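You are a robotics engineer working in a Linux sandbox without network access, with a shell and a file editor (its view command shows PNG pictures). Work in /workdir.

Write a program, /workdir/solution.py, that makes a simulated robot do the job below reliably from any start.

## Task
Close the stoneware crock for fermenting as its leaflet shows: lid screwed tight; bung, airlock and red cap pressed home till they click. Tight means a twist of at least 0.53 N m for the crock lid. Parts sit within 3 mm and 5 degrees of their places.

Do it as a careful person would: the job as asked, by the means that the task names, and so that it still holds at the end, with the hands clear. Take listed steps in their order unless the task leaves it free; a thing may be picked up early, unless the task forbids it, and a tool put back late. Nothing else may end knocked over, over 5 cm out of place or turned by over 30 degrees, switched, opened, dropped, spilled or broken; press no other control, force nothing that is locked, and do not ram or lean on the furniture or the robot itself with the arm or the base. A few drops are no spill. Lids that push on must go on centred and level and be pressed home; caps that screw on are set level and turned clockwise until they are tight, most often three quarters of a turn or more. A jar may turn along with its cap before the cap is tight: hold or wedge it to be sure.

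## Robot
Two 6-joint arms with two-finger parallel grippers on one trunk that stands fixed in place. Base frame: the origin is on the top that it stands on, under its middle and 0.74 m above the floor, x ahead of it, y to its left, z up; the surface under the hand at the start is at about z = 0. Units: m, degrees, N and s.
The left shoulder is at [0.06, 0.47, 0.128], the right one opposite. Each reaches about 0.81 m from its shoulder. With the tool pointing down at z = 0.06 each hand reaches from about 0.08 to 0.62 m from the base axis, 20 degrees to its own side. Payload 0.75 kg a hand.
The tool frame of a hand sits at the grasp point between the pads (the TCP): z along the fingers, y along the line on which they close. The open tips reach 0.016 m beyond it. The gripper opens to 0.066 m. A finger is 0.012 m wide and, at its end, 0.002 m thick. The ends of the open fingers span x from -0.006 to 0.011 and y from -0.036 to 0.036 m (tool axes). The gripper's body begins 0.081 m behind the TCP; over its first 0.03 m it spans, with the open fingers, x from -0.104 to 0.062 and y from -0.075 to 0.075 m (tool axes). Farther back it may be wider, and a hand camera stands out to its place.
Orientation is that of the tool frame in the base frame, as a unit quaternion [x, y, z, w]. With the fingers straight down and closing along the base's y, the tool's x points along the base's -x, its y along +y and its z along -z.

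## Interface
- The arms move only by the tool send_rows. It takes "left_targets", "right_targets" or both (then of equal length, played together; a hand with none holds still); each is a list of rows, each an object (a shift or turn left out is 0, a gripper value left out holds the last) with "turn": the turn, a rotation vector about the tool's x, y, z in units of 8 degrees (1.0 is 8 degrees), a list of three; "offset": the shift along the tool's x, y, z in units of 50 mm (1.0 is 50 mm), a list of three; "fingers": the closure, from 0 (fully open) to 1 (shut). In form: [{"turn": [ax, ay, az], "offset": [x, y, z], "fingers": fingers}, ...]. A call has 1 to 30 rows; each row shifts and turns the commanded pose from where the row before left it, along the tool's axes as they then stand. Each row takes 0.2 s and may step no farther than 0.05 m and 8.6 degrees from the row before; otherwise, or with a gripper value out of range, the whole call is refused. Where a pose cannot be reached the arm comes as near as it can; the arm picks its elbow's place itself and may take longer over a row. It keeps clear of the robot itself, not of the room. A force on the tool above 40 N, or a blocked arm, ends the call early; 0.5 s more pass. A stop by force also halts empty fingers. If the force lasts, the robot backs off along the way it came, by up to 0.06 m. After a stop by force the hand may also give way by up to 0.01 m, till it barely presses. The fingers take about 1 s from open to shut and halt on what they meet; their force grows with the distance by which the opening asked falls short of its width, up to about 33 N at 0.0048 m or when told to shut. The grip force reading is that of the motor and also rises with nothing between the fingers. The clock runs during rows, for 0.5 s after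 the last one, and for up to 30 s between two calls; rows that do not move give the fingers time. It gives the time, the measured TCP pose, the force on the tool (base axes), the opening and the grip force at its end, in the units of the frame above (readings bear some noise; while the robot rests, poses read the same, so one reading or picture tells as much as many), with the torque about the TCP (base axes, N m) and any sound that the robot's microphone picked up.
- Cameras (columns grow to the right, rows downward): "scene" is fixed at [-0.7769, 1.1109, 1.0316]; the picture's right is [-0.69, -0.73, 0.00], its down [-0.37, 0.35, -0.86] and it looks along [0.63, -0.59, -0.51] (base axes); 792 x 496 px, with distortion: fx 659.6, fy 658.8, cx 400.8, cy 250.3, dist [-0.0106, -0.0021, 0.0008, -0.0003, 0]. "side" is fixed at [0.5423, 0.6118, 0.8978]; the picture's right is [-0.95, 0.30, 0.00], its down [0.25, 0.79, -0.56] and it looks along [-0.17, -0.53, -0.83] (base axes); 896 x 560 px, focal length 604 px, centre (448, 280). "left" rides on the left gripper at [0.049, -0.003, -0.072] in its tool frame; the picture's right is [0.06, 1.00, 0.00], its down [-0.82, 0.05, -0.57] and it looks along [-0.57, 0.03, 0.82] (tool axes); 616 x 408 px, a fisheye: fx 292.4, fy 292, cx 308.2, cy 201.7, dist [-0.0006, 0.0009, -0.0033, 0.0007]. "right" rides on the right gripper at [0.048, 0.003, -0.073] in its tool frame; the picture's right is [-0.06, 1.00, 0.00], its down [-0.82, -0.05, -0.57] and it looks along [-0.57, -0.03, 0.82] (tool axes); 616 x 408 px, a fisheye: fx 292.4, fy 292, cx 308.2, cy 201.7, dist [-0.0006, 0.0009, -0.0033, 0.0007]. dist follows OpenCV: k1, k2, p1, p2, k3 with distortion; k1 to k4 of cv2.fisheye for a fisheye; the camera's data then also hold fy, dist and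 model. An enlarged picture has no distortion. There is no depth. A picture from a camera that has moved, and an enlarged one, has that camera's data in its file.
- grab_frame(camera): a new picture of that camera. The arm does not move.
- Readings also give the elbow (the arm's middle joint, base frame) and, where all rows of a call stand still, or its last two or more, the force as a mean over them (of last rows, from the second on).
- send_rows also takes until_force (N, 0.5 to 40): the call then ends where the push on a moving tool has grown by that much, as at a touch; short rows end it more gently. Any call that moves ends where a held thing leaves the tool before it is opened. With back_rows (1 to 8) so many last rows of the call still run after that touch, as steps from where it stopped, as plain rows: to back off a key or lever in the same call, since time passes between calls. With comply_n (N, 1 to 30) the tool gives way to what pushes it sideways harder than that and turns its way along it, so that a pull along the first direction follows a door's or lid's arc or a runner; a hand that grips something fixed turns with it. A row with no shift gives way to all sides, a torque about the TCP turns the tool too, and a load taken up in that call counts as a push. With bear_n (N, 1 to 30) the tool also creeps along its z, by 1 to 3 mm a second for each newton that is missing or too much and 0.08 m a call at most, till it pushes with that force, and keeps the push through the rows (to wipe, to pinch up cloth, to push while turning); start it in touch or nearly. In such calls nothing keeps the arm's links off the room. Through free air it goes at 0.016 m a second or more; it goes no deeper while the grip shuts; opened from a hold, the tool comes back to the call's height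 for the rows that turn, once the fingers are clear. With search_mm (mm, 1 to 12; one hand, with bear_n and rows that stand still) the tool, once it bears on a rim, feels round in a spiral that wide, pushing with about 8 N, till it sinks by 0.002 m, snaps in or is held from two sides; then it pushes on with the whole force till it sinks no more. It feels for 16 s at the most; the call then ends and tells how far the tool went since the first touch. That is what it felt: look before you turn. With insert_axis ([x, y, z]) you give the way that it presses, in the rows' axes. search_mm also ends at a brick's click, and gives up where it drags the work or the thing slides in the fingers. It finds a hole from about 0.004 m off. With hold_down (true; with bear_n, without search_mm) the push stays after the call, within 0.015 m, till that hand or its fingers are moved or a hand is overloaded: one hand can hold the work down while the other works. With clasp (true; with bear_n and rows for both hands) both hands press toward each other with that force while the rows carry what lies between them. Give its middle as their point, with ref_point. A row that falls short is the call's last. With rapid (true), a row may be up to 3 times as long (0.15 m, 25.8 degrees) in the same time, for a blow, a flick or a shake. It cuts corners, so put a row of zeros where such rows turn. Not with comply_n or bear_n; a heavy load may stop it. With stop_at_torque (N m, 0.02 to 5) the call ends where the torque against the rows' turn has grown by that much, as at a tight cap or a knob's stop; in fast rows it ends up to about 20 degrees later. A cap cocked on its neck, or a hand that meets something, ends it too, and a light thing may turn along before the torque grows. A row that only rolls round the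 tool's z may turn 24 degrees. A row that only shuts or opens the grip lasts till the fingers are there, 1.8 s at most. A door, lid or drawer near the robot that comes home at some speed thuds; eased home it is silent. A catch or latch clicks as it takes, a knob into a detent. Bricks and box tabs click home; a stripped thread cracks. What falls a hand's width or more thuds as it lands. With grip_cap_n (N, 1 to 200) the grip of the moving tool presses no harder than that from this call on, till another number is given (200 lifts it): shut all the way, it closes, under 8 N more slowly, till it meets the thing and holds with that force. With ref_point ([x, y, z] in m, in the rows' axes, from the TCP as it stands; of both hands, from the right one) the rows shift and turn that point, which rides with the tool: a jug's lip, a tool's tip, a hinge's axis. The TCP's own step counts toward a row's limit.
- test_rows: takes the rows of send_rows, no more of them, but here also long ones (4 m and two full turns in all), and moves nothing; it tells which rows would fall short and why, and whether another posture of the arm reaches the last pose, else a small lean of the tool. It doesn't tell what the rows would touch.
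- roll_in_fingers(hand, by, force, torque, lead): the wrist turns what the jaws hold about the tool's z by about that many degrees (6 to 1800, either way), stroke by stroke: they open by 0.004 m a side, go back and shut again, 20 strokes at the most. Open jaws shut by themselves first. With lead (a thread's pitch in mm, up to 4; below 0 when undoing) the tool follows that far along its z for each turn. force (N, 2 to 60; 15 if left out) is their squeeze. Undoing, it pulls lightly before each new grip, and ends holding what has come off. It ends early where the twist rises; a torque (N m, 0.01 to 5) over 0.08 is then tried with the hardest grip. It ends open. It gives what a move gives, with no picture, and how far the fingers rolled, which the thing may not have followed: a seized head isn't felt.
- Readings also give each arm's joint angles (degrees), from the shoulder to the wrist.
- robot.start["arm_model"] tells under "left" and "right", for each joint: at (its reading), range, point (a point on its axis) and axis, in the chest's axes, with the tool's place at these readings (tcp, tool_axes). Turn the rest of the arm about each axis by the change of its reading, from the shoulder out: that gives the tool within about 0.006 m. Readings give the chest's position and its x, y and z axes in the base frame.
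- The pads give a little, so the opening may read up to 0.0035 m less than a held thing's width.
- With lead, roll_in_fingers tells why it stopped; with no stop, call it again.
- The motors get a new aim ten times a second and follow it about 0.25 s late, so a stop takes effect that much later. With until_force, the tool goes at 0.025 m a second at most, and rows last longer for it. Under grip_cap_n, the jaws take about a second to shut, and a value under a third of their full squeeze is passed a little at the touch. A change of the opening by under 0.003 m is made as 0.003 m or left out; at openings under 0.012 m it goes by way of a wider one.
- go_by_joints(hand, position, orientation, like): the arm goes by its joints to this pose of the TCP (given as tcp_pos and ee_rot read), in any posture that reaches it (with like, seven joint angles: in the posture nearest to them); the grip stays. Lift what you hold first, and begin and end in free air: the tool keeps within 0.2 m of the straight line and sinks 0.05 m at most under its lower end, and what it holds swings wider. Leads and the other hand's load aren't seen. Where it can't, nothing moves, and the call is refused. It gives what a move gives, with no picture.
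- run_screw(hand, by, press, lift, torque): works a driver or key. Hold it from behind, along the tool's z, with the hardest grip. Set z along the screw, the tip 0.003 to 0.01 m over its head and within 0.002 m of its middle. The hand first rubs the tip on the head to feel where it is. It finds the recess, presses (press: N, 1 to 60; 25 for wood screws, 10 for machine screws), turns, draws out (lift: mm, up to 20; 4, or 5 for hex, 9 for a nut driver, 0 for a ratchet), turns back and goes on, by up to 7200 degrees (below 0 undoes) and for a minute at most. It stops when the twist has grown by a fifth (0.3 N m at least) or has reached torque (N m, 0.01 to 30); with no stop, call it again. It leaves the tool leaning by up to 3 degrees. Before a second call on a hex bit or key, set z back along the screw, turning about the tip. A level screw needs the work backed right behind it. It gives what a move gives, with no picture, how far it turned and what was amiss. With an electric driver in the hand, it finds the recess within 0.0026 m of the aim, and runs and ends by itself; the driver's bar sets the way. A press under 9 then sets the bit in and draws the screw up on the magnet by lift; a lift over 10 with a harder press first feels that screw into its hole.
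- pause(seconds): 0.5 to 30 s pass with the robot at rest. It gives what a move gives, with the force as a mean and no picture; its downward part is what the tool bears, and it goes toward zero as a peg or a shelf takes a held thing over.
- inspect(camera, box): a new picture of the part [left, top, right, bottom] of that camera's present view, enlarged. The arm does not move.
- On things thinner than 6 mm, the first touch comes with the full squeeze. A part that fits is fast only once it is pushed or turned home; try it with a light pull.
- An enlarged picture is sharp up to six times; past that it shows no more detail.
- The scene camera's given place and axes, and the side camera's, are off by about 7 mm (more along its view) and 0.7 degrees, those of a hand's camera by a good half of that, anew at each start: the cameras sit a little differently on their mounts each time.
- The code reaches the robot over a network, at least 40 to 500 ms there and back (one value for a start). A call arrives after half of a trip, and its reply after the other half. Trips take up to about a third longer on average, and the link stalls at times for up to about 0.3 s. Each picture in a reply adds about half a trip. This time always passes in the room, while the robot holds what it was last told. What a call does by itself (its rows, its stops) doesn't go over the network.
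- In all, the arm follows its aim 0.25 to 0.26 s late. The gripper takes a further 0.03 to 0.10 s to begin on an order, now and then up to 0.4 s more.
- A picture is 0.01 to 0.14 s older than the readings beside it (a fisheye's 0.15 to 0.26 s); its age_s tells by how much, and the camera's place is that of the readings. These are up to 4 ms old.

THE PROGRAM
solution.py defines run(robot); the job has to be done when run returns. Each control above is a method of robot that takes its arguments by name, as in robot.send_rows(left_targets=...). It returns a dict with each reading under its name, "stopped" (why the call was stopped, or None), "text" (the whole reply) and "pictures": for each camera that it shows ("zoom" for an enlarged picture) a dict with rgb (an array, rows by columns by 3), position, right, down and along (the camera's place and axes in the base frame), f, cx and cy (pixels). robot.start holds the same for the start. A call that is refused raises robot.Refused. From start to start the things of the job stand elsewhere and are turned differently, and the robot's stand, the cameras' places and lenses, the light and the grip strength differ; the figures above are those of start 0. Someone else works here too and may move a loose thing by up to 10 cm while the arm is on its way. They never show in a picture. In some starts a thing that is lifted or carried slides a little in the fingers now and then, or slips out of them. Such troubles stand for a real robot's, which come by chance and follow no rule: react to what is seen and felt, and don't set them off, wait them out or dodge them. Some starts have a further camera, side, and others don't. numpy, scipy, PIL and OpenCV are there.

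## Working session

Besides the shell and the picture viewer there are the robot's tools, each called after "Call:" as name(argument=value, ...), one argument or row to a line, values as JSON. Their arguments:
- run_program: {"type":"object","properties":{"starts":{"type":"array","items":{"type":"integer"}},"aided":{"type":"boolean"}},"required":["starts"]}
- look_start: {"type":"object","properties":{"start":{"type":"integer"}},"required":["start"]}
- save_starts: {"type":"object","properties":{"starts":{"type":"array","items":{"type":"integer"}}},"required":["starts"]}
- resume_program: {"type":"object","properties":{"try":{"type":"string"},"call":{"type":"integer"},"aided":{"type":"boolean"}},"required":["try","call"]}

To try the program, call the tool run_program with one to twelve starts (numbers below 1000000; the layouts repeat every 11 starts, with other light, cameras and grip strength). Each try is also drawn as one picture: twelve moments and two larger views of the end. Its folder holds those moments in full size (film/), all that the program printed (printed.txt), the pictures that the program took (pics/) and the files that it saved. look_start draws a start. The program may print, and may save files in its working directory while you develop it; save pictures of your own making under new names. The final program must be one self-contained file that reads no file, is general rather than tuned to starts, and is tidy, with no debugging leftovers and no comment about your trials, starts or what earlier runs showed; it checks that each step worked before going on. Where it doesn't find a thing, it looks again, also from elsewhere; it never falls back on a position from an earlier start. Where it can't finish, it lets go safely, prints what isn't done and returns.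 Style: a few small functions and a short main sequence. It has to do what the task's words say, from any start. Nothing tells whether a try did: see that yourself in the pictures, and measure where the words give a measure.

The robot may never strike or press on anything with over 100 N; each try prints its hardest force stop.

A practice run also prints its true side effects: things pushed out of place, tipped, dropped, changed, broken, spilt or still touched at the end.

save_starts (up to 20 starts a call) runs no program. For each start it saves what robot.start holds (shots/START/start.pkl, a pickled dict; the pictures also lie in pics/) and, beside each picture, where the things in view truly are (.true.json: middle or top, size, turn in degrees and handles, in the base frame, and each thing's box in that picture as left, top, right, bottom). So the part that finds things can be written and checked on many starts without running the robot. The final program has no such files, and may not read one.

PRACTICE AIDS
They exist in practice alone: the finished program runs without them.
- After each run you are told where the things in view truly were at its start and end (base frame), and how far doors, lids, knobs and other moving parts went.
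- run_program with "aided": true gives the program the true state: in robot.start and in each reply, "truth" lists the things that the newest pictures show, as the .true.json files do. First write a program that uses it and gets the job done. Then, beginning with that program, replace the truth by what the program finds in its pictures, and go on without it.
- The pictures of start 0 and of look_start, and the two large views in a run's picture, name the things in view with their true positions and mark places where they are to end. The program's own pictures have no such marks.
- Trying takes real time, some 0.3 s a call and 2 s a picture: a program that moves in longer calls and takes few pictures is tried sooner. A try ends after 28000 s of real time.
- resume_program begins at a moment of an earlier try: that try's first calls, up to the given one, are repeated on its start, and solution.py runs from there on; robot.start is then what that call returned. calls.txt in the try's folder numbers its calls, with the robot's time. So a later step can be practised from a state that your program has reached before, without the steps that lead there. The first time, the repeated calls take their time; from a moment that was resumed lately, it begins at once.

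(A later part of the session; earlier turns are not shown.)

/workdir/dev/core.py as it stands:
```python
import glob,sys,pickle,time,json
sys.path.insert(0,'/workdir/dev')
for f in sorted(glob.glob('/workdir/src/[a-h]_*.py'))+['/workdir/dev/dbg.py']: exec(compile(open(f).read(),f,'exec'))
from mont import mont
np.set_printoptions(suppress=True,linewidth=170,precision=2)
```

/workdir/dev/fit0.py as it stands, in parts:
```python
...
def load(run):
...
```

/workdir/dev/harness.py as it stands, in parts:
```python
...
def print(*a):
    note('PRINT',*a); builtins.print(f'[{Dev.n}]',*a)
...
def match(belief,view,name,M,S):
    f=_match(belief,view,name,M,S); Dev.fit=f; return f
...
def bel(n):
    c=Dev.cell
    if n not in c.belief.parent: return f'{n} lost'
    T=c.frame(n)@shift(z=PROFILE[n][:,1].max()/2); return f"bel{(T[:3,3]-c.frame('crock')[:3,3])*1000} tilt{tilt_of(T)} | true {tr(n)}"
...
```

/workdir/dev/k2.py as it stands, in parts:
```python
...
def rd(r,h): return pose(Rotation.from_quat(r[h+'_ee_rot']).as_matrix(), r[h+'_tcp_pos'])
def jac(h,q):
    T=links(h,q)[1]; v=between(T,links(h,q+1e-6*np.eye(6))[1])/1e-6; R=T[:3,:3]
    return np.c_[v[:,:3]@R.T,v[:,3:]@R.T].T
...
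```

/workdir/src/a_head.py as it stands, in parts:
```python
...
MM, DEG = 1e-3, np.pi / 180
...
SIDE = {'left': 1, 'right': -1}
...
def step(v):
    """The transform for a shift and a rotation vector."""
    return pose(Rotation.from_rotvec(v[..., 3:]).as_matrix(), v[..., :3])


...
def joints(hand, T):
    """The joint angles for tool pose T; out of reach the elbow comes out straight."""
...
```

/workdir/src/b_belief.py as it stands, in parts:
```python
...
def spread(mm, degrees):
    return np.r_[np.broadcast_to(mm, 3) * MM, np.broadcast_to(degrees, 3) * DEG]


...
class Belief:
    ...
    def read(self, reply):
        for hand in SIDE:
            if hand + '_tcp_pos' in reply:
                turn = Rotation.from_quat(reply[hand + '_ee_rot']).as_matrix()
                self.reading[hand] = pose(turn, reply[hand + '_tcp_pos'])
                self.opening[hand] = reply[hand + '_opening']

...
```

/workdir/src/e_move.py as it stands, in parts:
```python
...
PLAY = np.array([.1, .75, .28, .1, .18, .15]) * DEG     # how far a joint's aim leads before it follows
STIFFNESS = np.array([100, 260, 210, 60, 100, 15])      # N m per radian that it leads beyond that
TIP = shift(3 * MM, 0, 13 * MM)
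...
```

```bash
cd /workdir/dev; cat > k3.py <<'E'
exec(open('k2.py').read().split("def pred")[0])
def pred(k,d):
    W=np.r_[0,0,d[3][2],d[3][3:]]
    return d[2]@((d[2].T@W)/k)
for k0 in (np.array([43,265,227,10.4,37,10.4]),STIFFNESS,np.array([100,130,130,30,30,15])):
    print(k0)
    for d in D: print(d[1],f'tilt {d[6]:.0f}','moved',d[4]/spread(1,1),'pred',pred(k0,d)/spread(1,1))
# pushes: what the readings did per step in run 20
E
python3 k3.py
cat > k4.py <<'E'
exec(open('k1.py').read().split("D=[]")[0])
run=sys.argv[1]; a,b=int(sys.argv[2]),int(sys.argv[3])
log=pickle.load(open(f'../runs/{run}/log.pkl','rb'))
np.set_printoptions(precision=2)
for h in SIDE:
    cmd=rd(log[0][2],h)
    for i,(c,kw,r) in enumerate(log):
        if c!='send_rows' or h+'_targets' not in kw: continue
        for row in kw[h+'_targets']:
            cmd=cmd@step(np.r_[np.array(row.get('offset',[0,0,0]))*.05,np.array(row.get('turn',[0,0,0]))*8*DEG])
        if r['stopped']: cmd=rd(r,h)
        if a<=i<=b:
            q=joints(h,rd(r,h)); J=jac(h,q); F=np.array(r[h+'_wrist_force']); M=np.array(r[h+'_torque'])
            print(i,h[0],'q',q/DEG,'lead',(joints(h,cmd)-q)/DEG,'tauF',(J[:3].T@F)[[0,1,2,4]],'tauM',(J[3:].T@M)[3:])
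E
python3 k4.py 020_start5 186 201;  python3 k4.py 020_start5 226 238
```

```text
[ 43.  265.  227.   10.4  37.   10.4]
015_start0 tilt 27 moved [ 0.2   1.5  -1.3   4.08 -2.27  0.21] pred [ 1.56 12.08 46.59  7.32 -3.03 -0.19]
016_start0 tilt 70 moved [  1.2    0.9  -14.9   -0.88  -2.08  -0.14] pred [ 15.92   4.16  52.87   1.11 -11.31  -0.46]
017_start0 tilt 37 moved [  8.2    2.8  -70.7    5.42  -3.49   0.51] pred [ 5.78 10.73 60.24  9.17 -4.92 -0.51]
019_start1 tilt 19 moved [-1.   -1.1  -2.    3.87 -1.7  -0.09] pred [-0.39  5.12 17.83  3.21 -0.6  -0.11]
019_start1 tilt 57 moved [-0.4  -0.4  -2.2   2.6  -0.43 -0.63] pred [-2.36  8.47 31.37  5.92  4.41 -2.75]
[100 260 210  60 100  15]
015_start0 tilt 27 moved [ 0.2   1.5  -1.3   4.08 -2.27  0.21] pred [ 2.24  5.57 45.67  5.4  -3.15 -0.22]
016_start0 tilt 70 moved [  1.2    0.9  -14.9   -0.88  -2.08  -0.14] pred [ 3.36  2.51 23.9  -1.45 -2.42  0.09]
017_start0 tilt 37 moved [  8.2    2.8  -70.7    5.42  -3.49   0.51] pred [ 2.7   3.69 56.29  6.56 -4.17 -0.28]
019_start1 tilt 19 moved [-1.   -1.1  -2.    3.87 -1.7  -0.09] pred [ 0.6   2.35 17.67  2.41 -0.92 -0.1 ]
019_start1 tilt 57 moved [-0.4  -0.4  -2.2   2.6  -0.43 -0.63] pred [ 0.76  2.53 22.88  2.81  0.01 -0.94]
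[100 130 130  30  30  15]
015_start0 tilt 27 moved [ 0.2   1.5  -1.3   4.08 -2.27  0.21] pred [ 5.71 12.29 87.27 11.1  -6.67 -0.13]
016_start0 tilt 70 moved [  1.2    0.9  -14.9   -0.88  -2.08  -0.14] pred [ 5.14  5.96 45.67 -2.6  -4.76  0.41]
017_start0 tilt 37 moved [  8.2    2.8  -70.7    5.42  -3.49   0.51] pred [  7.17  10.37 109.07  13.97  -9.08  -0.46]
019_start1 tilt 19 moved [-1.   -1.1  -2.    3.87 -1.7  -0.09] pred [ 1.5   5.32 33.53  4.95 -1.93 -0.11]
019_start1 tilt 57 moved [-0.4  -0.4  -2.2   2.6  -0.43 -0.63] pred [ 2.16  4.19 42.67  5.42 -0.61 -1.79]
187 l q [-59.07  31.85  53.87  17.43  73.27 -38.83] lead [ 0.27 -1.77  0.15 -0.12 -0.36  0.09] tauF [-1.42 -1.   -3.82 -3.26] tauM [0.03 0.14 0.02]
188 l q [-59.11  31.    54.13  17.    73.52 -39.04] lead [ 0.31 -1.64 -0.1  -0.01  0.08  0.3 ] tauF [-0.92 -0.97 -3.46 -2.89] tauM [ 0.02 -0.11  0.03]
189 l q [-58.92  30.7   55.94  17.49  71.98 -39.37] lead [ 0.12 -1.34 -0.42  0.24 -0.17 -0.06] tauF [-0.43  0.79 -1.16 -1.5 ] tauM [-0.05  0.01 -0.  ]
190 l q [-58.93  30.71  55.92  17.32  71.62 -39.16] lead [ 0.13 -1.35 -0.21 -0.23 -0.23  0.54] tauF [-0.86 -0.74 -3.28 -2.77] tauM [0.04 0.21 0.02]
191 l q [-58.9   30.68  56.02  16.82  71.55 -38.74] lead [ 0.11 -1.32 -0.13  0.04 -0.16  0.34] tauF [-0.45 -0.85 -3.4  -2.81] tauM [ 0.03  0.2  -0.02]
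192 l q [-58.89  30.59  56.2   16.9   71.55 -38.75] lead [ 0.1  -1.23 -0.31 -0.04 -0.16  0.35] tauF [-1.14 -1.82 -3.7  -2.64] tauM [-0.06  0.4  -0.04]
193 l q [-58.86  30.52  56.33  16.82  71.4  -38.74] lead [ 0.07 -0.52  0.05 -0.22  0.19  0.34] tauF [-0.66 -1.42 -3.98 -3.08] tauM [ 0.03  0.22 -0.  ]
194 l q [-58.85  30.49  56.39  16.82  71.36 -38.75] lead [ 0.03  0.22  0.34 -0.39  0.57  0.34] tauF [-0.72 -3.25 -5.92 -4.01] tauM [ 0.15  0.04 -0.01]
195 l q [-58.85  30.43  56.49  16.83  71.32 -38.76] lead [ 0.    0.76  0.42 -0.47  0.89  0.34] tauF [ 0.69 -0.99 -1.66 -1.06] tauM [ 0.   -0.58 -0.11]
196 l q [-58.86  30.37  56.58  16.73  71.4  -38.77] lead [-0.02  1.54  0.69 -0.55  1.16  0.34] tauF [ 1.4  -3.67 -3.48 -1.45] tauM [-0.13 -0.37 -0.08]
197 l q [-58.85  30.62  56.1   16.7   71.94 -38.75] lead [-0.1   1.79  1.62 -0.52  0.74  0.24] tauF [ 1.33 -7.29 -6.72 -2.75] tauM [-0.33 -0.42 -0.1 ]
198 l q [-49.12  28.95  59.1  -13.03  68.77  34.7 ] lead [0.32 2.17 0.77 0.11 1.4  0.23] tauF [-0.8  -6.59 -6.32 -2.66] tauM [ 0.28 -0.24  0.  ]
199 l q [-49.09  28.88  59.22 -13.22  68.64  35.12] lead [ 0.09 -1.01 -0.57  0.1   0.17 -0.25] tauF [-1.09 -0.02 -1.08 -0.94] tauM [ 0.12 -0.13  0.05]
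200 l q [-49.03  28.82  59.23 -13.32  68.65  34.94] lead [ 0.03 -0.95 -0.58  0.19  0.16 -0.07] tauF [ 0.17  0.86 -0.17 -0.55] tauM [-0.02 -0.15  0.  ]
201 l q [-49.02  31.38  43.3  -12.46  81.33  31.81] lead [ 0.01  0.63 -0.36  0.18 -0.01 -0.26] tauF [-0.55  2.04  3.82  3.08] tauM [-0.04 -0.16  0.02]
227 l q [-61.3   29.78  56.5   17.79  72.83 -40.89] lead [-0.06 -1.81  0.32  0.3  -0.41 -0.19] tauF [-0.7  -1.06 -3.81 -3.1 ] tauM [-0.08  0.2  -0.01]
228 l q [-61.34  29.74  57.9   18.04  71.63 -41.97] lead [-0.02 -1.76  0.36  0.23 -0.5   0.06] tauF [-0.61 -0.65 -3.43 -2.89] tauM [-0.05  0.16  0.01]
229 l q [-61.35  29.58  58.23  18.17  71.21 -41.95] lead [-0.02 -1.6   0.04  0.11 -0.08  0.04] tauF [ 0.55  0.57 -0.53 -0.74] tauM [ 0.29 -0.11  0.04]
230 l q [-61.38  29.49  58.44  18.29  71.05 -42.05] lead [ 0.02 -0.89  0.33 -0.29  0.27  0.14] tauF [ 0.02 -1.08 -4.53 -3.66] tauM [-0.13 -0.07  0.01]
231 l q [-61.35  29.31  58.72  18.19  70.84 -41.93] lead [ 0.02 -0.03  0.42 -0.58  0.79  0.1 ] tauF [ 0.67 -2.41 -4.97 -3.39] tauM [ 0.07 -0.29 -0.02]
232 l q [-61.32  29.2   58.92  18.14  70.66 -42.05] lead [-0.02  0.84  0.43 -0.81  1.45  0.17] tauF [ 0.3  -4.36 -6.42 -3.8 ] tauM [ 0.12 -0.44  0.04]
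233 l q [-61.31  29.27  58.57  18.02  71.57 -42.34] lead [-0.05  1.15  0.53 -0.72  1.02  0.53] tauF [ 1.47 -2.58 -2.5  -1.01] tauM [-0.08 -0.72 -0.22]
234 l q [-61.31  29.24  58.69  18.15  71.43 -42.52] lead [-0.08  1.46  1.59 -0.94  0.64  0.99] tauF [ 0.55 -8.28 -9.07 -4.35] tauM [-0.24  0.09 -0.15]
235 l q [-51.48  26.34  63.89 -13.06  65.83  33.43] lead [ 0.55  2.26 -0.12  0.46  1.62 -0.37] tauF [-2.   -4.17 -3.1  -0.77] tauM [ 0.4  -0.62  0.15]
236 l q [-51.53  26.36  63.8  -13.    65.89  33.26] lead [ 0.09 -1.42 -0.06 -0.04  0.07  0.05] tauF [ 0.76  1.09 -2.46 -2.61] tauM [-0.17  0.05 -0.06]
237 l q [-51.55  26.31  63.86 -12.99  65.88  33.25] lead [ 0.1  -1.37 -0.12 -0.05  0.08  0.06] tauF [ 0.77  0.16 -2.42 -2.17] tauM [-0.06 -0.11 -0.02]
238 l q [-51.86  26.17  53.99 -10.95  74.19  26.77] lead [-0.2  -1.17 -1.28  0.24  0.28 -0.51] tauF [0.06 2.29 1.5  0.3 ] tauM [-0.05 -0.19  0.01]
```

```bash
cd /workdir; for s in 7 10; do echo == $s; sed -n '/===== bung/,$p' runs/020_start$s/notes.txt | grep -v "   look\|   search\|MOVED\|take\|align\|grasp" | cut -c1-190 | sed 's/ true / /; s/  */ /g' | head -75; done
```

```text
== 7
[273] plan_grip ===== bung left tilt 25 worth 0.88
[306] lower bel[ 0.3 -1. 200.7] tilt[ 0.1 -1. ] | bung[ 0. -2. 201.] t1 y-57 F[ 2.7 -2. 13.5] M[30. 13. 1.] op27.9 g33.2
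[307] push 2 bel[ -0. -0.1 192.1] tilt[0.1 0.2] | bung[ 0. -1. 192.] t0 y-59 F[ 3.9 -5.5 15. ] M[21. 5. 1.] op27.9 g33.2 63. 20. 81.] t0 y-98
[308] push 5 bel[ -0.1 -0. 192.1] tilt[0.1 0.3] | bung[ 0. -1. 192.] t0 y-59 F[ 2.4 -3.7 16.1] M[-14. -6. 0.] op27.9 g33.0 63. 20. 81.] t0 y-98
[309] push 5 bel[ -0.3 0.1 191.9] tilt[0.1 0.3] | bung[ 0. -1. 192.] t0 y-59 F[ 4.6 -6.1 23. ] M[-16. -1. -3.] op27.9 g33.0 63. 20. 81.] t0 y-98
[310] heard: snap
[310] push 5 bel[ -0.3 0.3 190.9] tilt[0.1 0.3] | bung[ 0. 0. 191.] t0 y-59 F[ 6.5 -8.2 23.7] M[-6. -6. -1.] op27.9 g33.2 63. 20. 81.] t0 y-98
[311] relax [-0. 2.4 1.1 0.3 1.7 0. ] F[-2. 4.7 2.2] M[ 14. -12. 1.] op27.9 g32.9
[313] let_go bung[ 0. 0. 191.] t0 y-59 crock[363. 20. 81.] t0 y-98 F[-6.5 10.1 -6.7] M[-17. -9. -2.] op49.0 g0.0
[316] seated True bel[ 0.1 0.5 191.3] tilt[0. 0.] | bung[ 0. 0. 191.] t0 y-59
[323] plan_grip ===== airlock right tilt 55 worth 0.50
[381] lower bel[ 0.5 -0.3 234.8] tilt[ 0.2 -1. ] | airlock[ -1. -1. 236.] t1 y50 F[7.8 8.9 3.1] M[-9. 11. 15.] op32.9 g32.9
[382] push 2 bel[ 0.5 -0.3 228.3] tilt[-0.5 -0.7] | airlock[ -1. -1. 230.] t1 y49 F[7.9 9.5 5. ] M[10. 0. 9.] op32.9 g32.8 63. 20. 81.] t0 y-98
[383] push 5 bel[ -0.3 -1. 226. ] tilt[-0.8 -0.3] | airlock[ -1. -2. 227.] t2 y50 F[9.6 9.2 6.8] M[23. -6. 9.] op32.9 g32.8 63. 20. 81.] t0 y-98
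[384] push 5 bel[ -0.3 -2.2 221.8] tilt[-0.4 -0.2] | airlock[ -1. -1. 223.] t3 y49 F[4.6 8.6 8.1] M[ 39. -37. -17.] op32.9 g32.7 63. 19. 81.] t0 y-98
[385] push 5 bel[ -0.2 -2. 221.4] tilt[-0.5 -0.3] | airlock[ -1. -2. 223.] t3 y49 F[ 9.1 11. 16.6] M[ 24. -11. 20.] op32.9 g32.9 63. 20. 81.] t0 y-98
[386] heard: snap
[386] push 5 bel[ -0.6 -3.1 221.4] tilt[-0.5 -0.9] | airlock[ -1. -2. 223.] t4 y49 F[10.2 12.4 22.7] M[29. -9. 16.] op32.9 g32.8 62. 19. 81.] t0 y-98
[387] relax [ 0.2 3.5 1.5 -2.1 1.5 1.5] F[ 3.2 6.6 -2.8] M[ -5. -4. -26.] op32.9 g33.3
[388] heard: pop
[389] let_go airlock[ 0. 0. 223.] t0 y49 crock[363. 20. 81.] t0 y-98 F[ 0. 0.6 -4.8] M[ 18. -8. -15.] op54.9 g0.1
[392] seated True bel[ 0.9 0.6 222. ] tilt[0.5 0.2] | airlock[ 0. 0. 223.] t0 y49
[392] PRINT airlock: the airlock came loose
[493] PRINT airlock: not found: airlock
real 1114 s, cpu 77 s
== 10
[275] plan_grip ===== bung right tilt 5 worth 1.14
[302] lower bel[ 1. 1.1 199.6] tilt[0.7 0.9] | bung[ 0. 1. 199.] t1 y-126 F[-1.1 2.4 5. ] M[-29. 3. -4.] op28.8 g32.8
[303] push 2 bel[ 0.6 0.7 192.7] tilt[0.4 0.1] | bung[ 0. 1. 192.] t0 y-127 F[ 0.5 5.3 17.3] M[-32. 15. 2.] op28.8 g33.0 91. -15. 81.] t0 y-95
[304] push 5 bel[ 0.6 0.6 192.6] tilt[ 0.2 -0.4] | bung[ 0. 1. 192.] t0 y-127 F[ 1.7 7.2 20.7] M[-31. 21. 2.] op28.8 g32.8 91. -15. 81.] t0 y-95
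[305] push 5 bel[ 0.5 -0.1 192.3] tilt[ 0. -0.2] | bung[ 0. 0. 192.] t0 y-127 F[-0.8 -3.2 14. ] M[ 31. -11. 0.] op28.8 g33.0 91. -15. 81.] t0 y-95
[306] push 5 bel[ 0.4 -0.6 192.2] tilt[0.3 0.4] | bung[ 0. 0. 192.] t0 y-127 F[-0.6 -4.8 17. ] M[31. -4. 5.] op28.8 g32.9 91. -15. 81.] t0 y-95
[307] heard: snap
[307] push 5 bel[ 0.4 -0.4 191. ] tilt[0.3 0.5] | bung[ 0. 0. 191.] t0 y-127 F[ 2.5 8.7 27.8] M[-20. 13. 2.] op28.8 g33.4 91. -15. 81.] t0 y-95
[308] relax [-0.2 2.7 1.3 0.5 0.8 -0. ] F[ 0.1 6.1 15.2] M[-31. 23. 3.] op28.8 g33.6
[310] let_go bung[ 0. 0. 191.] t0 y-127 crock[191. -15. 81.] t0 y-95 F[ -2.7 -12.1 -8.2] M[23. 1. -2.] op48.8 g0.0
[313] seated True bel[ 0.5 0.3 191.3] tilt[0.1 0.1] | bung[ 0. 0. 191.] t0 y-127
[321] plan_grip ===== airlock right tilt 50 worth 0.36
[346] lower bel[ 0.6 0.3 234.8] tilt[-0.3 0.3] | airlock[ -1. 0. 236.] t1 y-131 F[1.6 0.6 0.9] M[ 10. -14. -10.] op32.9 g33.2
[347] push 2 bel[ 1. 1. 222.5] tilt[-0.1 0.5] | airlock[ 0. 1. 223.] t1 y-129 F[-0.9 0.7 10.5] M[-15. -14. -18.] op32.9 g32.9 91. -15. 81.] t0 y-95
[348] push 5 bel[ 1.1 0.9 222.3] tilt[0. 0.3] | airlock[ 0. 1. 223.] t1 y-129 F[ 2. 1.2 13.7] M[ 24. -13. 16.] op32.9 g32.9 91. -15. 81.] t0 y-95
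[349] heard: snap
[349] push 5 bel[ 1. 0.1 221.4] tilt[0.1 0.4] | airlock[ 0. 1. 222.] t1 y-129 F[ 1.8 5.9 19.4] M[ 40. -10. 7.] op32.9 g32.7 91. -15. 81.] t0 y-95
[350] relax [0. 1.2 1.3 1. 0.7 0.1] F[ 1.8 -4. -0.3] M[40. -8. 24.] op32.9 g33.4
[352] let_go airlock[ 0. 0. 222.] t0 y-129 crock[191. -15. 81.] t0 y-95 F[-0.7 1.3 -5.8] M[18. -4. 10.] op54.9 g0.2
[355] seated True bel[ 0.6 0.3 221.7] tilt[0.1 0.2] | airlock[ 0. 0. 222.] t0 y-129
[362] plan_grip ===== float left tilt 20 worth 0.79
[401] lower bel[ 0.7 -0.6 253.6] tilt[-0.3 -0.1] | float[ 0. 0. 254.] t1 y-150 F[ 2.3 -12.4 5.2] M[25. 11. 3.] op21.8 g32.9
[403] let_go float[ 0. 0. 228.] t0 y-152 crock[191. -15. 81.] t0 y-95 F[ -2.1 13. -10.3] M[-25. -7. 4.] op42.8 g0.1
[406] seated True bel[ 1. -0.3 227.8] tilt[-0.3 0.7] | float[ 0. 0. 228.] t0 y-152
[413] plan_grip ===== cap right tilt -20 worth 0.65
[441] lower bel[ 0.5 -0.8 264.3] tilt[0.5 0.7] | cap[ -1. 0. 266.] t1 y151 F[-1.2 -9.2 -6.8] M[ 20. -13. 3.] op40.5 g33.0
[442] heard: pop
[442] push 2 bel[ 0.7 1.1 258.3] tilt[ 0.1 -0.1] | cap[ -1. 2. 260.] t1 y152 F[0.7 2.4 3.7] M[-26. 0. -12.] op40.5 g32.9 91. -15. 81.] t0 y-95
[443] heard: snap
[443] push 5 bel[ 1.4 0.2 255.5] tilt[0. 0.3] | cap[ -1. 2. 257.] t1 y152 F[-0.1 -3.7 5.7] M[23. -6. 3.] op40.5 g33.0 91. -15. 81.] t0 y-95
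[444] heard: snap, pop
[444] push 5 bel[ 1.2 0.1 254.3] tilt[0.3 0.2] | cap[ -1. 1. 256.] t1 y152 F[ 0.5 4.2 17.9] M[-20. 2. -5.] op40.5 g32.9 91. -15. 81.] t0 y-95
[445] push 5 bel[ 1.2 -0.2 254.3] tilt[ 0.1 -0. ] | cap[ -1. 1. 256.] t0 y152 F[-0.1 6.3 23.2] M[-10. 3. -3.] op40.5 g32.8 91. -15. 81.] t0 y-95
[446] push 5 bel[ 1.3 -0.5 254. ] tilt[ 0.2 -0.3] | cap[ -1. 1. 256.] t0 y151 F[ 1.7 9.4 30.4] M[-8. 6. 1.] op40.5 g33.0 91. -15. 81.] t0 y-95
[447] push 3 bel[ 1.3 -0.5 254. ] tilt[ 0.2 -0.2] | cap[ -1. 1. 256.] t0 y151 F[ 1.3 1.4 27.2] M[28. 1. 3.] op40.5 g32.6 91. -15. 81.] t0 y-95
[448] push 5 bel[ 1. -1.2 251.5] tilt[ 0.2 -0. ] | cap[ -1. 0. 256.] t0 y150 F[ 2.4 10. 32.2] M[ 3. -5. -2.] op40.3 g33.2 91. -15. 81.] t0 y-95
[448] PRINT cap: the cap did not click
[449] relax [ 0.1 3.1 2. 1.6 0.9 -0.4] bel[ 0.7 -1.1 251.6] tilt[ 0.1 -0. ] | cap[ -1. 0. 256.] t0 y150 F[-1.3 -6.5 -3.3] M[-6. 3. -1.] op40.3 g33.1
[465] lower bel[ 0.6 0.2 264.9] tilt[ 0.2 -0.1] | cap[ -2. 2. 267.] t1 y150 F[0.5 9.9 2.3] M[-2. 8. 2.] op40.3 g32.4
[466] push 2 bel[ 1.2 -0.6 255.1] tilt[-0. 0.1] | cap[ -1. 1. 257.] t1 y150 F[ 0.3 10.7 7.8] M[-22. 13. -11.] op40.3 g32.7 91. -15. 81.] t0 y-95
[467] push 5 bel[ 1.2 -0.8 255. ] tilt[-0. 0.2] | cap[ -1. 1. 257.] t1 y150 F[1. 4.4 4.8] M[29. -6. 7.] op40.3 g32.6 91. -15. 81.] t0 y-95
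[468] push 5 bel[ 0.9 -1.3 254.8] tilt[-0.1 -0. ] | cap[ -1. 0. 257.] t1 y150 F[ 1.6 11.3 14.5] M[ 2. -5. -8.] op40.3 g32.8 91. -15. 81.] t0 y-95
[469] push 5 bel[ -0.3 -2.6 254.5] tilt[0.4 0.2] | cap[ -3. -1. 257.] t2 y150 F[-0.4 -1.6 6.3] M[ 54. -15. 12.] op40.3 g33.0 91. -15. 81.] t0 y-95
[470] push 5 bel[ -1.2 -3. 254.3] tilt[0.1 0.1] | cap[ -4. -1. 257.] t3 y151 F[ 1.8 11.8 22.8] M[ 3. 10. -5.] op40.3 g33.2 91. -15. 81.] t0 y-95
[471] push 5 bel[ -1.4 -3.5 254.3] tilt[0.1 0. ] | cap[ -4. -1. 257.] t3 y150 F[ 1.2 5.1 21.7] M[50. -1. 17.] op40.3 g32.7 91. -15. 81.] t0 y-95
[472] push 5 bel[ -1.4 -3.6 254.2] tilt[0.1 0. ] | cap[ -4. -2. 257.] t4 y150 F[ 1.4 7.2 28.5] M[48. 2. 15.] op40.3 g32.3 91. -15. 81.] t0 y-95
[473] push 4 bel[ -2.9 -5. 252. ] tilt[0.1 0.8] | cap[ -5. -3. 257.] t5 y150 F[ 1.2 3.9 25.3] M[61. -8. 14.] op40.1 g32.5 91. -15. 81.] t0 y-95
[474] push 5 bel[ -4.5 -7.7 240.5] tilt[0.6 2. ] | cap[ -6. -4. 257.] t6 y150 F[ 1.5 3.8 25.7] M[17. -1. 1.] op37.4 g28.8 91. -15. 81.] t0 y-95
[475] push 5 bel[ -7.9 -6. 225.6] tilt[0.8 2.4] | cap[ -7. 0. 257.] t6 y150 F[-0.7 6.5 22.2] M[28. 0. 4.] op34.2 g26.5 91. -15. 81.] t0 y-95
[476] push 5 bel[-10.9 -8.9 211.2] tilt[0.9 2.4] | cap[ -4. 0. 257.] t3 y145 F[-1.3 -1.8 15. ] M[21. -8. 6.] op29.3 g32.3 91. -15. 81.] t0 y-95
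[477] stopped: stopped in row 6 (right hand): the held thing left the tool; the commanded pose is now the measured one
[477] PRINT cap: stopped in row 6 (right hand): the held thing left the tool; the commanded pose is now the measured one
[581] PRINT cap: not found: cap
real 1330 s, cpu 72 s
```

```bash
cd /workdir/dev; cat > k5.py <<'E'
exec(open('k1.py').read().split("D=[]")[0])
import re
np.set_printoptions(precision=2)
rows=[]
for run in sorted(glob.glob('../runs/020_*')):
    log=pickle.load(open(run+'/log.pkl','rb')); notes=open(run+'/notes.txt').read().split('\n')
    S={}
    for h in SIDE:
        cmd=rd(log[0][2],h)
        for i,(c,kw,r) in enumerate(log):
            if c!='send_rows' or h+'_targets' not in kw: continue
            for row in kw[h+'_targets']: cmd=cmd@step(np.r_[np.array(row.get('offset',[0,0,0]))*.05,np.array(row.get('turn',[0,0,0]))*8*DEG])
            if r['stopped']: cmd=rd(r,h)
            q=joints(h,rd(r,h)); S[i]=(h,q,joints(h,cmd)-q,r[h+'_wrist_force'][2])
    seq=[]
    for l in notes+['[0] relax']:
        m=re.match(r'\[(\d+)\] push (\d+) bel.*true (\w+)\[',l)
        if m and m[3] in('airlock','cap','bung'): seq.append((int(m[1]),m[3]))
        elif 'relax' in l and seq:
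            i0,i1=seq[0][0],seq[:6][-1][0]; h,q,l1,f1=S[i1]; _,_,l0,f0=S[i0]
            lever=jac(h,q)[2]
            if f1-f0>6: print(run[-7:],seq[0][1],f'dF {f1-f0:.0f}','lead',(l1-l0)/DEG,'lever',lever,'k',-lever*(f1-f0)/(l1-l0)); rows.append((lever,l1-l0,f1-f0))
            seq=[]
L,D,F=(np.array(x) for x in zip(*rows)); t=-L*F[:,None]
print((t*t).sum(0)/(t*D).sum(0))
E
python3 k5.py; cd ..; for s in 9 3; do echo == $s; sed -n '/===== bung/,$p' runs/020_start$s/notes.txt | grep -v "   look\|   search\|take\|align\|grasp" | cut -c1-190 | sed 's/ true / /; s/  */ /g' | head -75; done
```

```text
start10 bung dF 10 lead [-0.26  2.71  0.41  0.77  1.29 -0.37] lever [-0.   -0.48 -0.32 -0.01 -0.02 -0.  ] k [ -0.   106.82 474.84  10.53   9.82  -0.  ]
start10 airlock dF 9 lead [ 0.1   1.24  0.63  1.04  1.   -0.5 ] lever [-0.   -0.46 -0.42 -0.09 -0.08 -0.  ] k [  0.   190.17 342.73  42.92  41.46  -0.  ]
start10 cap dF 24 lead [0.13 2.49 1.13 1.21 0.89 0.3 ] lever [ 0.   -0.47 -0.34 -0.06 -0.04  0.  ] k [ -0.   255.97 404.59  69.23  67.68  -0.  ]
start10 cap dF 14 lead [-0.05  3.3   1.24  0.95  0.86 -0.16] lever [-0.   -0.47 -0.34 -0.06 -0.04 -0.  ] k [ -0.   113.07 216.38  54.6   39.13  -0.  ]
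_start3 bung dF 10 lead [ 0.06  3.52  1.22 -0.01  1.35  0.17] lever [-0.   -0.52 -0.35  0.   -0.05  0.  ] k [  0.    84.72 165.09  51.44  20.79  -0.  ]
_start3 airlock dF 17 lead [-0.06  0.53  1.45 -2.17 -0.81 -0.5 ] lever [-0.   -0.48 -0.28  0.19  0.05 -0.  ] k [ -0.   896.41 192.06  84.7   63.86  -0.  ]
_start7 bung dF 9 lead [-0.08  2.2   0.63  0.48  1.75 -0.2 ] lever [ 0.   -0.54 -0.39 -0.01 -0.09  0.  ] k [  0.   121.67 303.42   7.9   24.47   0.  ]
_start7 airlock dF 18 lead [ 0.09  2.6   1.5  -1.32  0.99  0.88] lever [ 0.   -0.56 -0.44  0.08 -0.09  0.  ] k [ -0.   216.61 294.79  62.51  95.84  -0.  ]
_start9 bung dF 22 lead [0.08 2.52 1.89 0.03 0.86 0.16] lever [ 0.   -0.5  -0.35 -0.01 -0.05  0.  ] k [ -0.   250.37 231.7  526.77  73.36  -0.  ]
_start9 airlock dF 7 lead [ 0.08  1.12  0.86 -1.32  0.66  0.38] lever [-0.   -0.49 -0.41  0.1  -0.06  0.  ] k [  0.   183.41 200.87  31.41  40.67  -0.  ]
[ -0.   201.27 269.76  70.72  55.62  -0.  ]
== 9
[266] plan_grip ===== bung right tilt 15 worth 0.89
[294] lower bel[ 0.5 -0.9 197.2] tilt[-0.4 -1.2] | bung[ 0. -1. 197.] t1 y-50 F[ 4.5 11.5 2.9] M[-21. 14. -1.] op28.0 g28.8
[295] push 2 bel[ 0.1 -1.2 197.3] tilt[-0.3 -1.2] | bung[ 0. -1. 197.] t1 y-50 F[ 0.5 3.7 -0.2] M[21. 4. 3.] op28.0 g29.1 3. 18. 81.] t0 y-149
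[296] push 5 bel[ -0.3 -2.2 197.6] tilt[-0.2 -0.8] | bung[ 0. -1. 197.] t3 y-50 F[1.4 5.7 3.1] M[ 8. -7. 1.] op28.0 g28.3 3. 18. 81.] t0 y-149
[297] push 5 bel[ -0.3 -2.4 196.3] tilt[-0.2 -0.8] | bung[ 0. -1. 196.] t3 y-50 F[2.5 9.4 8.5] M[ 4. -5. -2.] op28.0 g28.5 3. 18. 81.] t0 y-149
[298] push 5 bel[ 0.1 -2.3 192.4] tilt[-0.2 -0.7] | bung[ 0. -1. 192.] t4 y-50 F[ 2.9 11.9 14. ] M[-2. 3. 3.] op28.0 g29.3 3. 18. 81.] t0 y-149
[299] push 5 bel[ 0. -1.9 191.8] tilt[-0.4 -1.4] | bung[ 0. -1. 192.] t3 y-50 F[ 4.5 15. 21.2] M[8. 3. 0.] op28.0 g29.1 3. 18. 81.] t0 y-149
[300] heard: snap
[300] push 5 bel[ -0.3 -2.3 191.2] tilt[-0. -1.3] | bung[ 0. -1. 191.] t1 y-50 F[ 4.1 15.3 21.6] M[ 38. -14. 0.] op28.0 g29.3 3. 17. 81.] t0 y-149
[301] relax [0. 3.8 1.5 0.1 1.5 0.2] F[ 2.4 8.8 -2.8] M[-11. 3. 1.] op28.0 g29.0
[303] let_go bung[ 0. 0. 191.] t0 y-50 crock[213. 18. 81.] t0 y-149 F[ -3.5 -11.3 -6.7] M[ 21. -14. 0.] op49.0 g0.0
[306] seated True bel[ 0.2 -0.5 191.3] tilt[ 0. -0.1] | bung[ 0. 0. 191.] t0 y-50
[314] plan_grip ===== airlock right tilt 55 worth 0.46
[339] lower bel[ 0.1 0.1 236.3] tilt[0.2 0.5] | airlock[ 0. 0. 237.] t1 y-80 F[0.7 0.5 2.8] M[-20. 5. 17.] op33.0 g29.2
[340] push 2 bel[ 0. -0.7 222.5] tilt[ 0.1 -0.4] | airlock[ 0. 0. 223.] t0 y-80 F[ 3.2 -0.9 10.7] M[-26. 2. 15.] op33.0 g28.8 3. 18. 81.] t0 y-149
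[341] push 5 bel[ 0.2 -0.8 222.4] tilt[-0. -0.5] | airlock[ 0. 0. 223.] t0 y-80 F[ 3.9 2.4 16.2] M[-17. 3. 19.] op33.0 g29.0 3. 18. 81.] t0 y-149
[342] heard: snap
[342] push 5 bel[ 0.5 -0.9 221.3] tilt[ 0.2 -0.4] | airlock[ 0. -1. 222.] t0 y-80 F[ 3.8 5.5 18. ] M[13. 4. 14.] op33.0 g29.3 3. 18. 81.] t0 y-149
[343] relax [ 0.1 1.4 1. -1.9 0.8 0.7] F[-0.2 -3.9 4.6] M[-24. -14. 6.] op33.0 g28.9
[345] let_go airlock[ 0. 0. 222.] t0 y-80 crock[213. 18. 81.] t0 y-149 F[-0.8 1.7 -5.7] M[ 19. -4. -15.] op55.0 g0.0
[348] seated True bel[ 0.1 -0.9 221.6] tilt[ 0. -0.4] | airlock[ 0. 0. 222.] t0 y-80
[355] plan_grip ===== float left tilt 15 worth 0.83
[390] lower bel[ 1.3 -0.2 255. ] tilt[ 0. -1.] | float[ 1. 0. 256.] t1 y109 F[ 3.4 -9.2 4.9] M[21. 4. 2.] op21.7 g29.4
[391] MOVED float [0.214, 0.018, 0.256] -> [0.214, 0.018, 0.228] tilt 0
[392] let_go float[ 1. 0. 228.] t0 y108 crock[213. 18. 81.] t0 y-149 F[-3.3 11.5 -7.8] M[-26. -3. -2.] op42.8 g0.1
[395] seated True bel[ 1.5 0.1 227.4] tilt[-0.1 0.2] | float[ 1. 0. 228.] t0 y108
[402] plan_grip ===== cap right tilt 25 worth 0.69
[430] lower bel[ -0.6 -0.3 260.3] tilt[0.2 0.6] | cap[ -1. 0. 261.] t0 y99 F[0.5 3.7 4.2] M[-25. 9. -3.] op40.5 g29.0
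[431] push 2 bel[ -0.1 0.5 255.9] tilt[-0.1 0. ] | cap[ 0. 1. 257.] t1 y99 F[ 1.5 5.1 13.3] M[-27. 9. -1.] op40.5 g28.5 3. 18. 81.] t0 y-149
[432] heard: snap, pop
[432] push 5 bel[ -0.1 -0.3 254.9] tilt[ 0.1 -0. ] | cap[ 0. 0. 256.] t0 y99 F[-1. -0.8 12.3] M[12. 7. 1.] op40.5 g28.7 3. 18. 81.] t0 y-149
[433] heard: snap
[433] push 5 bel[ -0.1 -0.7 254.9] tilt[-0.1 -0.3] | cap[ 0. 0. 256.] t0 y99 F[ 0.3 0.8 14.4] M[39. 11. 14.] op40.5 g28.5 3. 18. 81.] t0 y-149
[434] relax [-0.1 1.5 0.8 0.3 1. -0.7] F[-1.2 -4.5 -1.4] M[6. 5. 6.] op40.5 g28.7
[436] let_go cap[ 0. 0. 256.] t0 y99 crock[213. 18. 81.] t0 y-149 F[ -3.7 -11.6 -7.9] M[17. -7. 7.] op61.5 g0.1
[439] seated True bel[ 0.1 -0.7 255.4] tilt[ 0.2 -0.2] | cap[ 0. 0. 256.] t0 y99
[441] PRINT The crock is closed.
real 1017 s, cpu 62 s
== 3
[266] plan_grip ===== bung right tilt 15 worth 0.91
[303] lower bel[ 0.8 1.2 194.8] tilt[0.8 1.7] | bung[ 1. 0. 194.] t2 y-174 F[4.2 8.4 1.8] M[-21. 8. -6.] op28.3 g28.8
[304] push 2 bel[ 0.3 1.1 192.7] tilt[0.1 0. ] | bung[ 0. 0. 192.] t0 y-173 F[ 4.6 13. 5.9] M[-17. 9. 0.] op28.3 g28.9 40. 19. 81.] t0 y-99
[305] push 5 bel[ 0.5 0.8 192.6] tilt[0.1 0.1] | bung[ 0. 0. 192.] t0 y-173 F[3.3 9.2 5.3] M[ 7. -6. -3.] op28.3 g29.0 40. 19. 81.] t0 y-99
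[306] push 5 bel[ 0.4 0.6 192.6] tilt[0. 0.1] | bung[ 0. -1. 192.] t0 y-173 F[ 5.2 13.6 11.9] M[-2. 7. -1.] op28.3 g29.4 40. 19. 81.] t0 y-99
[307] push 5 bel[ 0.5 0.4 192.6] tilt[0.1 0.1] | bung[ 0. -1. 192.] t0 y-173 F[ 6.8 17.1 16.7] M[-8. 5. 2.] op28.3 g28.9 40. 19. 81.] t0 y-99
[308] push 5 bel[ 0.4 0.2 192.5] tilt[ 0. -0.3] | bung[ 0. -1. 192.] t1 y-173 F[ 4.4 12. 16.8] M[ 38. -11. 1.] op28.3 g28.7 40. 19. 81.] t0 y-99
[309] push 5 bel[ -0.3 -1.2 192.2] tilt[0.1 0.1] | bung[ 0. -1. 192.] t2 y-172 F[ 2.9 7.9 16. ] M[ 48. -19. -4.] op28.1 g29.0 40. 19. 81.] t0 y-99
[310] heard: snap
[310] push 5 bel[ -0.3 -1.9 190.7] tilt[0.2 0.3] | bung[ 0. -1. 192.] t1 y-171 F[ 3.3 9.9 19.6] M[47. -6. 2.] op28.1 g28.8 40. 18. 81.] t0 y-99
[311] relax [-0. 4.5 1.7 -0. 1.6 0.6] F[ 3.6 6.4 -7.7] M[18. -1. -4.] op28.1 g29.5
[313] let_go bung[ 0. 0. 191.] t0 y-171 crock[240. 19. 81.] t0 y-99 F[ -4.2 -13.2 -8.5] M[20. -5. 4.] op49.0 g0.0
[316] seated True bel[ 0.8 0.7 191.3] tilt[0.1 0.2] | bung[ 0. 0. 191.] t0 y-171
[324] plan_grip ===== airlock right tilt -60 worth 0.34
[326] MOVED airlock [0.446, -0.174, 0.017] -> [0.408, -0.222, 0.018] tilt 90
[327] MOVED airlock [0.408, -0.222, 0.018] -> [0.39, -0.252, 0.018] tilt 90
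[328] PRINT airlock: the airlock is not where it was
[340] plan_grip ===== airlock right tilt -75 worth 0.21
[365] PRINT airlock: the airlock was not seen over the crock
[382] lower bel[ 1. 0.9 235.2] tilt[ 1. -0.1] | airlock[ 1. 0. 236.] t1 y-153 F[6.3 5.7 0.6] M[-4. 14. 27.] op33.8 g29.1
[383] push 2 bel[ -0. -0.4 230.3] tilt[-0.9 -0.6] | airlock[ 0. -1. 231.] t1 y-151 F[-7.9 -5.4 -0.5] M[ 15. -5. -24.] op33.8 g28.8 40. 19. 81.] t0 y-99
[384] push 5 bel[ 0.1 0.1 222.4] tilt[-0.8 0.2] | airlock[ 0. -1. 223.] t1 y-151 F[-6.3 -3.8 0.6] M[ 15. 0. -29.] op33.8 g29.1 40. 19. 81.] t0 y-99
[385] push 5 bel[ 0.1 0.1 222.2] tilt[-0.9 -0. ] | airlock[ 0. -1. 223.] t1 y-151 F[ 3.9 5.2 11. ] M[ 5. 16. 20.] op33.8 g29.2 40. 19. 81.] t0 y-99
[386] heard: snap
[386] push 5 bel[ 0.5 0.2 221.2] tilt[-0.6 -0.5] | airlock[ 0. 0. 222.] t1 y-151 F[ 6.5 7.8 16.7] M[-6. 23. 28.] op33.8 g29.2 40. 19. 81.] t0 y-99
[387] relax [-0.1 2.3 0.8 -2.4 -0.2 0. ] F[ 0.7 2.1 -1.7] M[-2. 19. 13.] op33.8 g29.3
[389] let_go airlock[ 0. 0. 222.] t0 y-151 crock[240. 19. 81.] t0 y-99 F[-0.9 -0.4 -4.3] M[-1. -4. 1.] op54.7 g0.1
[392] seated True bel[ 0.8 0.7 221.7] tilt[ 0.2 -0.2] | airlock[ 0. 0. 222.] t0 y-151
[399] plan_grip ===== float left tilt 20 worth 0.84
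[437] lower bel[ 1.3 -0.1 254.5] tilt[-0.1 -0.4] | float[ 0. -1. 255.] t1 y51 F[ 2.9 -10.3 6. ] M[16. 16. 4.] op21.9 g29.0
[438] MOVED float [0.24, 0.018, 0.255] -> [0.24, 0.018, 0.228] tilt 0
[439] let_go float[ 0. -1. 228.] t0 y48 crock[240. 19. 81.] t0 y-99 F[-4. 11.2 -8.5] M[-12. -15. 0.] op42.8 g0.0
[442] seated False bel[ 2.7 1.6 225.7] tilt[0.5 0.6] | float[ 0. -1. 228.] t0 y48
[442] PRINT float: the float does not sit right
[542] PRINT float: not found: float
real 1278 s, cpu 78 s
```

```bash
cd /workdir; cat > dev/tr.py <<'E'
import pickle,numpy as np,sys
run=sys.argv[1]; log=pickle.load(open(f'/workdir/runs/{run}/log.pkl','rb')); T={}
rng=[range(int(a),int(b)+1) for a,b in (s.split('-') for s in sys.argv[2:])]
for i,(c,kw,r) in enumerate(log):
    T.update({x['name']:x for x in r.get('truth',[])})
    if any(i in g for g in rng):
        k=np.array(T['stoneware crock']['centre'])*[1,1,0]
        print(i,c[:5],repr(r.get('heard')),' '.join(f"{n[-4:]}{np.round((np.array(T[n]['centre'])-k)*1000).astype(int).tolist()}t{T[n]['tilt']}/{round(T[n]['foot_top_z'][0]*1000)},{round(T[n]['foot_top_z'][1]*1000)}".replace(' ','') for n in ('stoneware crock','rubber bung','airlock','airlock cap') if n in T and T[n]['centre'][2]>.08))
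E
python3 dev/tr.py 020_start10 306-310 347-352 440-452; python3 dev/tr.py 020_start9 430-437;  python3 dev/tr.py 020_start7 384-390; grep -h "heard" runs/0*/notes.txt | cut -d' ' -f2- | sort | uniq -c
```

```text
306 send_ None rock[0,0,81]t0/0,162 bung[0,0,192]t0/179,205
307 send_ 'snap' rock[0,0,81]t0/0,162 bung[0,0,191]t0/178,204
308 send_ None rock[0,0,81]t0/0,162 bung[0,0,191]t0/178,204
309 send_ None rock[0,0,81]t0/0,162 bung[0,0,191]t0/178,204
310 send_ None rock[0,0,81]t0/0,162 bung[0,0,191]t0/178,204
347 send_ None rock[0,0,81]t0/0,162 bung[0,0,191]t0/178,204 lock[0,1,223]t1/186,261
348 send_ None rock[0,0,81]t0/0,162 bung[0,0,191]t0/178,204 lock[0,1,223]t1/186,260
349 send_ 'snap' rock[0,0,81]t0/0,162 bung[0,0,191]t0/178,204 lock[0,1,222]t1/185,259
350 send_ None rock[0,0,81]t0/0,162 bung[0,0,191]t0/178,204 lock[0,0,222]t1/185,259
351 send_ None rock[0,0,81]t0/0,162 bung[0,0,191]t0/178,204 lock[0,0,222]t0/185,259
352 send_ None rock[0,0,81]t0/0,162 bung[0,0,191]t0/178,204 lock[0,0,222]t0/185,259
440 send_ None rock[0,0,81]t0/0,162 bung[0,0,191]t0/178,204 lock[0,0,222]t0/185,259 cap[0,2,263]t1/256,270
441 send_ None rock[0,0,81]t0/0,162 bung[0,0,191]t0/178,204 lock[0,0,222]t0/185,259 cap[-1,0,266]t1/259,273
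442 send_ 'pop' rock[0,0,81]t0/0,162 bung[0,0,191]t1/178,205 lock[-1,1,222]t1/185,260 cap[-1,2,260]t1/254,266
443 send_ 'snap' rock[0,0,81]t0/0,162 bung[0,1,191]t0/178,204 lock[0,1,222]t0/185,259 cap[-1,2,257]t1/251,264
444 send_ 'snap, pop' rock[0,0,81]t0/0,162 bung[0,1,191]t1/178,204 lock[0,1,222]t1/185,259 cap[-1,1,256]t1/250,263
445 send_ None rock[0,0,81]t0/0,162 bung[0,1,191]t0/178,204 lock[-1,1,222]t0/185,259 cap[-1,1,256]t0/250,262
446 send_ None rock[0,0,81]t0/0,162 bung[0,1,191]t0/178,204 lock[-1,1,222]t0/185,259 cap[-1,1,256]t0/250,262
447 send_ None rock[0,0,81]t0/0,162 bung[0,1,191]t0/178,204 lock[-1,1,222]t0/185,259 cap[-1,1,256]t0/250,262
448 send_ None rock[0,0,81]t0/0,162 bung[0,1,191]t0/178,204 lock[-1,1,222]t0/185,259 cap[-1,0,256]t0/250,262
449 send_ None rock[0,0,81]t0/0,162 bung[0,1,191]t0/178,204 lock[-1,1,222]t0/185,259 cap[-1,0,256]t0/250,262
450 send_ None rock[0,0,81]t0/0,162 bung[0,-1,241]t0/228,255 lock[0,-1,273]t0/235,310 cap[0,-1,307]t0/300,313
451 send_ None rock[0,0,81]t0/0,162 bung[0,0,242]t0/229,255 lock[0,0,273]t0/236,310 cap[0,0,307]t0/301,313
452 send_ None rock[0,0,81]t0/0,162 bung[-1,3,226]t0/213,239 lock[0,3,257]t0/220,294 cap[0,3,291]t0/285,297
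430 send_ None rock[0,0,81]t0/0,162 bung[0,0,191]t0/178,204 lock[0,0,222]t0/185,259 cap[-1,0,261]t0/255,267
431 send_ None rock[0,0,81]t0/0,162 bung[0,0,191]t0/178,204 lock[0,0,222]t0/185,259 cap[0,1,257]t1/251,263
432 send_ 'snap, pop' rock[0,0,81]t0/0,162 bung[0,0,191]t0/178,204 lock[0,0,222]t0/185,259 cap[0,0,256]t0/250,262
433 send_ 'snap' rock[0,0,81]t0/0,162 bung[0,0,191]t0/178,204 lock[0,0,222]t0/185,259 cap[0,0,256]t0/250,262
434 send_ None rock[0,0,81]t0/0,162 bung[0,0,191]t0/178,204 lock[0,0,222]t0/185,259 cap[0,0,256]t0/250,262
435 send_ None rock[0,0,81]t0/0,162 bung[0,0,191]t0/178,204 lock[0,0,222]t0/185,259 cap[0,0,256]t0/250,262
436 send_ None rock[0,0,81]t0/0,162 bung[0,0,191]t0/178,204 lock[0,0,222]t0/185,259 cap[0,0,256]t0/250,262
437 pause None rock[0,0,81]t0/0,162 bung[0,0,191]t0/178,204 lock[0,0,222]t0/185,259 cap[0,0,256]t0/250,262
384 send_ None rock[0,0,81]t0/0,162 bung[-1,0,191]t0/178,204 lock[-1,-1,223]t3/185,261
385 send_ None rock[0,0,81]t0/0,162 bung[0,-1,191]t0/178,204 lock[-1,-2,223]t3/185,261
386 send_ 'snap' rock[0,0,81]t0/0,163 bung[0,-1,191]t1/178,205 lock[-1,-2,223]t4/185,261
387 send_ None rock[0,0,82]t1/0,163 bung[0,-1,192]t1/178,205 lock[-1,-2,223]t4/185,261
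388 send_ 'pop' rock[0,0,81]t0/0,162 bung[0,0,192]t0/179,205 lock[0,0,223]t0/186,260
389 send_ None rock[0,0,81]t0/0,162 bung[0,0,192]t0/179,205 lock[0,0,223]t0/186,260
390 pause None rock[0,0,81]t0/0,162 bung[0,0,192]t0/179,205 lock[0,0,223]t0/186,260
      3 heard: pop
     13 heard: snap
      2 heard: snap, pop
```

```bash
cd /workdir; python3 - <<'E'
p='src/e_move.py'; s=open(p).read()
s=s.replace("STIFFNESS = np.array([100, 260, 210, 60, 100, 15])      #","STIFFNESS = np.array([100, 170, 300, 70, 70, 15])       #")
open(p,'w').write(s)
E
cd dev; cat > k6.py <<'E'
exec(open('k2.py').read().split("def pred")[0])
for k in ([100,170,300,70,70,15],[100,150,300,70,70,15],[100,150,400,70,100,15]):
  print(k)
  for d in D: print(d[1],f'tilt {d[6]:.0f}','moved',d[4]/spread(1,1),'pred',d[2]@((d[2].T@np.r_[0,0,d[3][2],0,0,0])/np.array(k))/spread(1,1))
E
python3 k6.py
```

```text
[100, 170, 300, 70, 70, 15]
015_start0 tilt 27 moved [ 0.2   1.5  -1.3   4.08 -2.27  0.21] pred [ 2.28  2.93 57.98  6.45 -4.45  0.05]
016_start0 tilt 70 moved [  1.2    0.9  -14.9   -0.88  -2.08  -0.14] pred [ 1.2   3.1  28.36 -2.21 -2.28 -0.12]
017_start0 tilt 37 moved [  8.2    2.8  -70.7    5.42  -3.49   0.51] pred [ 0.35  0.96 69.25  7.97 -5.29 -0.11]
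019_start1 tilt 19 moved [-1.   -1.1  -2.    3.87 -1.7  -0.09] pred [ 0.28  0.88 21.32  2.71 -1.2  -0.01]
019_start1 tilt 57 moved [-0.4  -0.4  -2.2   2.6  -0.43 -0.63] pred [ 0.57  0.39 27.1   3.14 -1.27 -0.68]
[100, 150, 300, 70, 70, 15]
015_start0 tilt 27 moved [ 0.2   1.5  -1.3   4.08 -2.27  0.21] pred [ 1.8   2.2  63.79  6.94 -4.77  0.05]
016_start0 tilt 70 moved [  1.2    0.9  -14.9   -0.88  -2.08  -0.14] pred [ 1.06  3.67 30.87 -2.47 -2.35 -0.12]
017_start0 tilt 37 moved [  8.2    2.8  -70.7    5.42  -3.49   0.51] pred [-0.5  -0.27 75.73  8.51 -5.67 -0.11]
019_start1 tilt 19 moved [-1.   -1.1  -2.    3.87 -1.7  -0.09] pred [ 0.13  0.55 23.51  2.92 -1.29 -0.01]
019_start1 tilt 57 moved [-0.4  -0.4  -2.2   2.6  -0.43 -0.63] pred [ 0.27 -0.05 29.49  3.35 -1.42 -0.68]
[100, 150, 400, 70, 100, 15]
015_start0 tilt 27 moved [ 0.2   1.5  -1.3   4.08 -2.27  0.21] pred [ 0.25 -0.16 60.05  6.16 -4.25  0.03]
016_start0 tilt 70 moved [  1.2    0.9  -14.9   -0.88  -2.08  -0.14] pred [ 0.98  3.89 29.83 -2.31 -2.3  -0.15]
017_start0 tilt 37 moved [  8.2    2.8  -70.7    5.42  -3.49   0.51] pred [-2.49 -3.02 70.29  7.45 -4.94 -0.08]
019_start1 tilt 19 moved [-1.   -1.1  -2.    3.87 -1.7  -0.09] pred [-0.29 -0.36 22.25  2.63 -1.16 -0.01]
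019_start1 tilt 57 moved [-0.4  -0.4  -2.2   2.6  -0.43 -0.63] pred [-0.74 -0.79 27.52  3.08 -1.2  -0.53]
```

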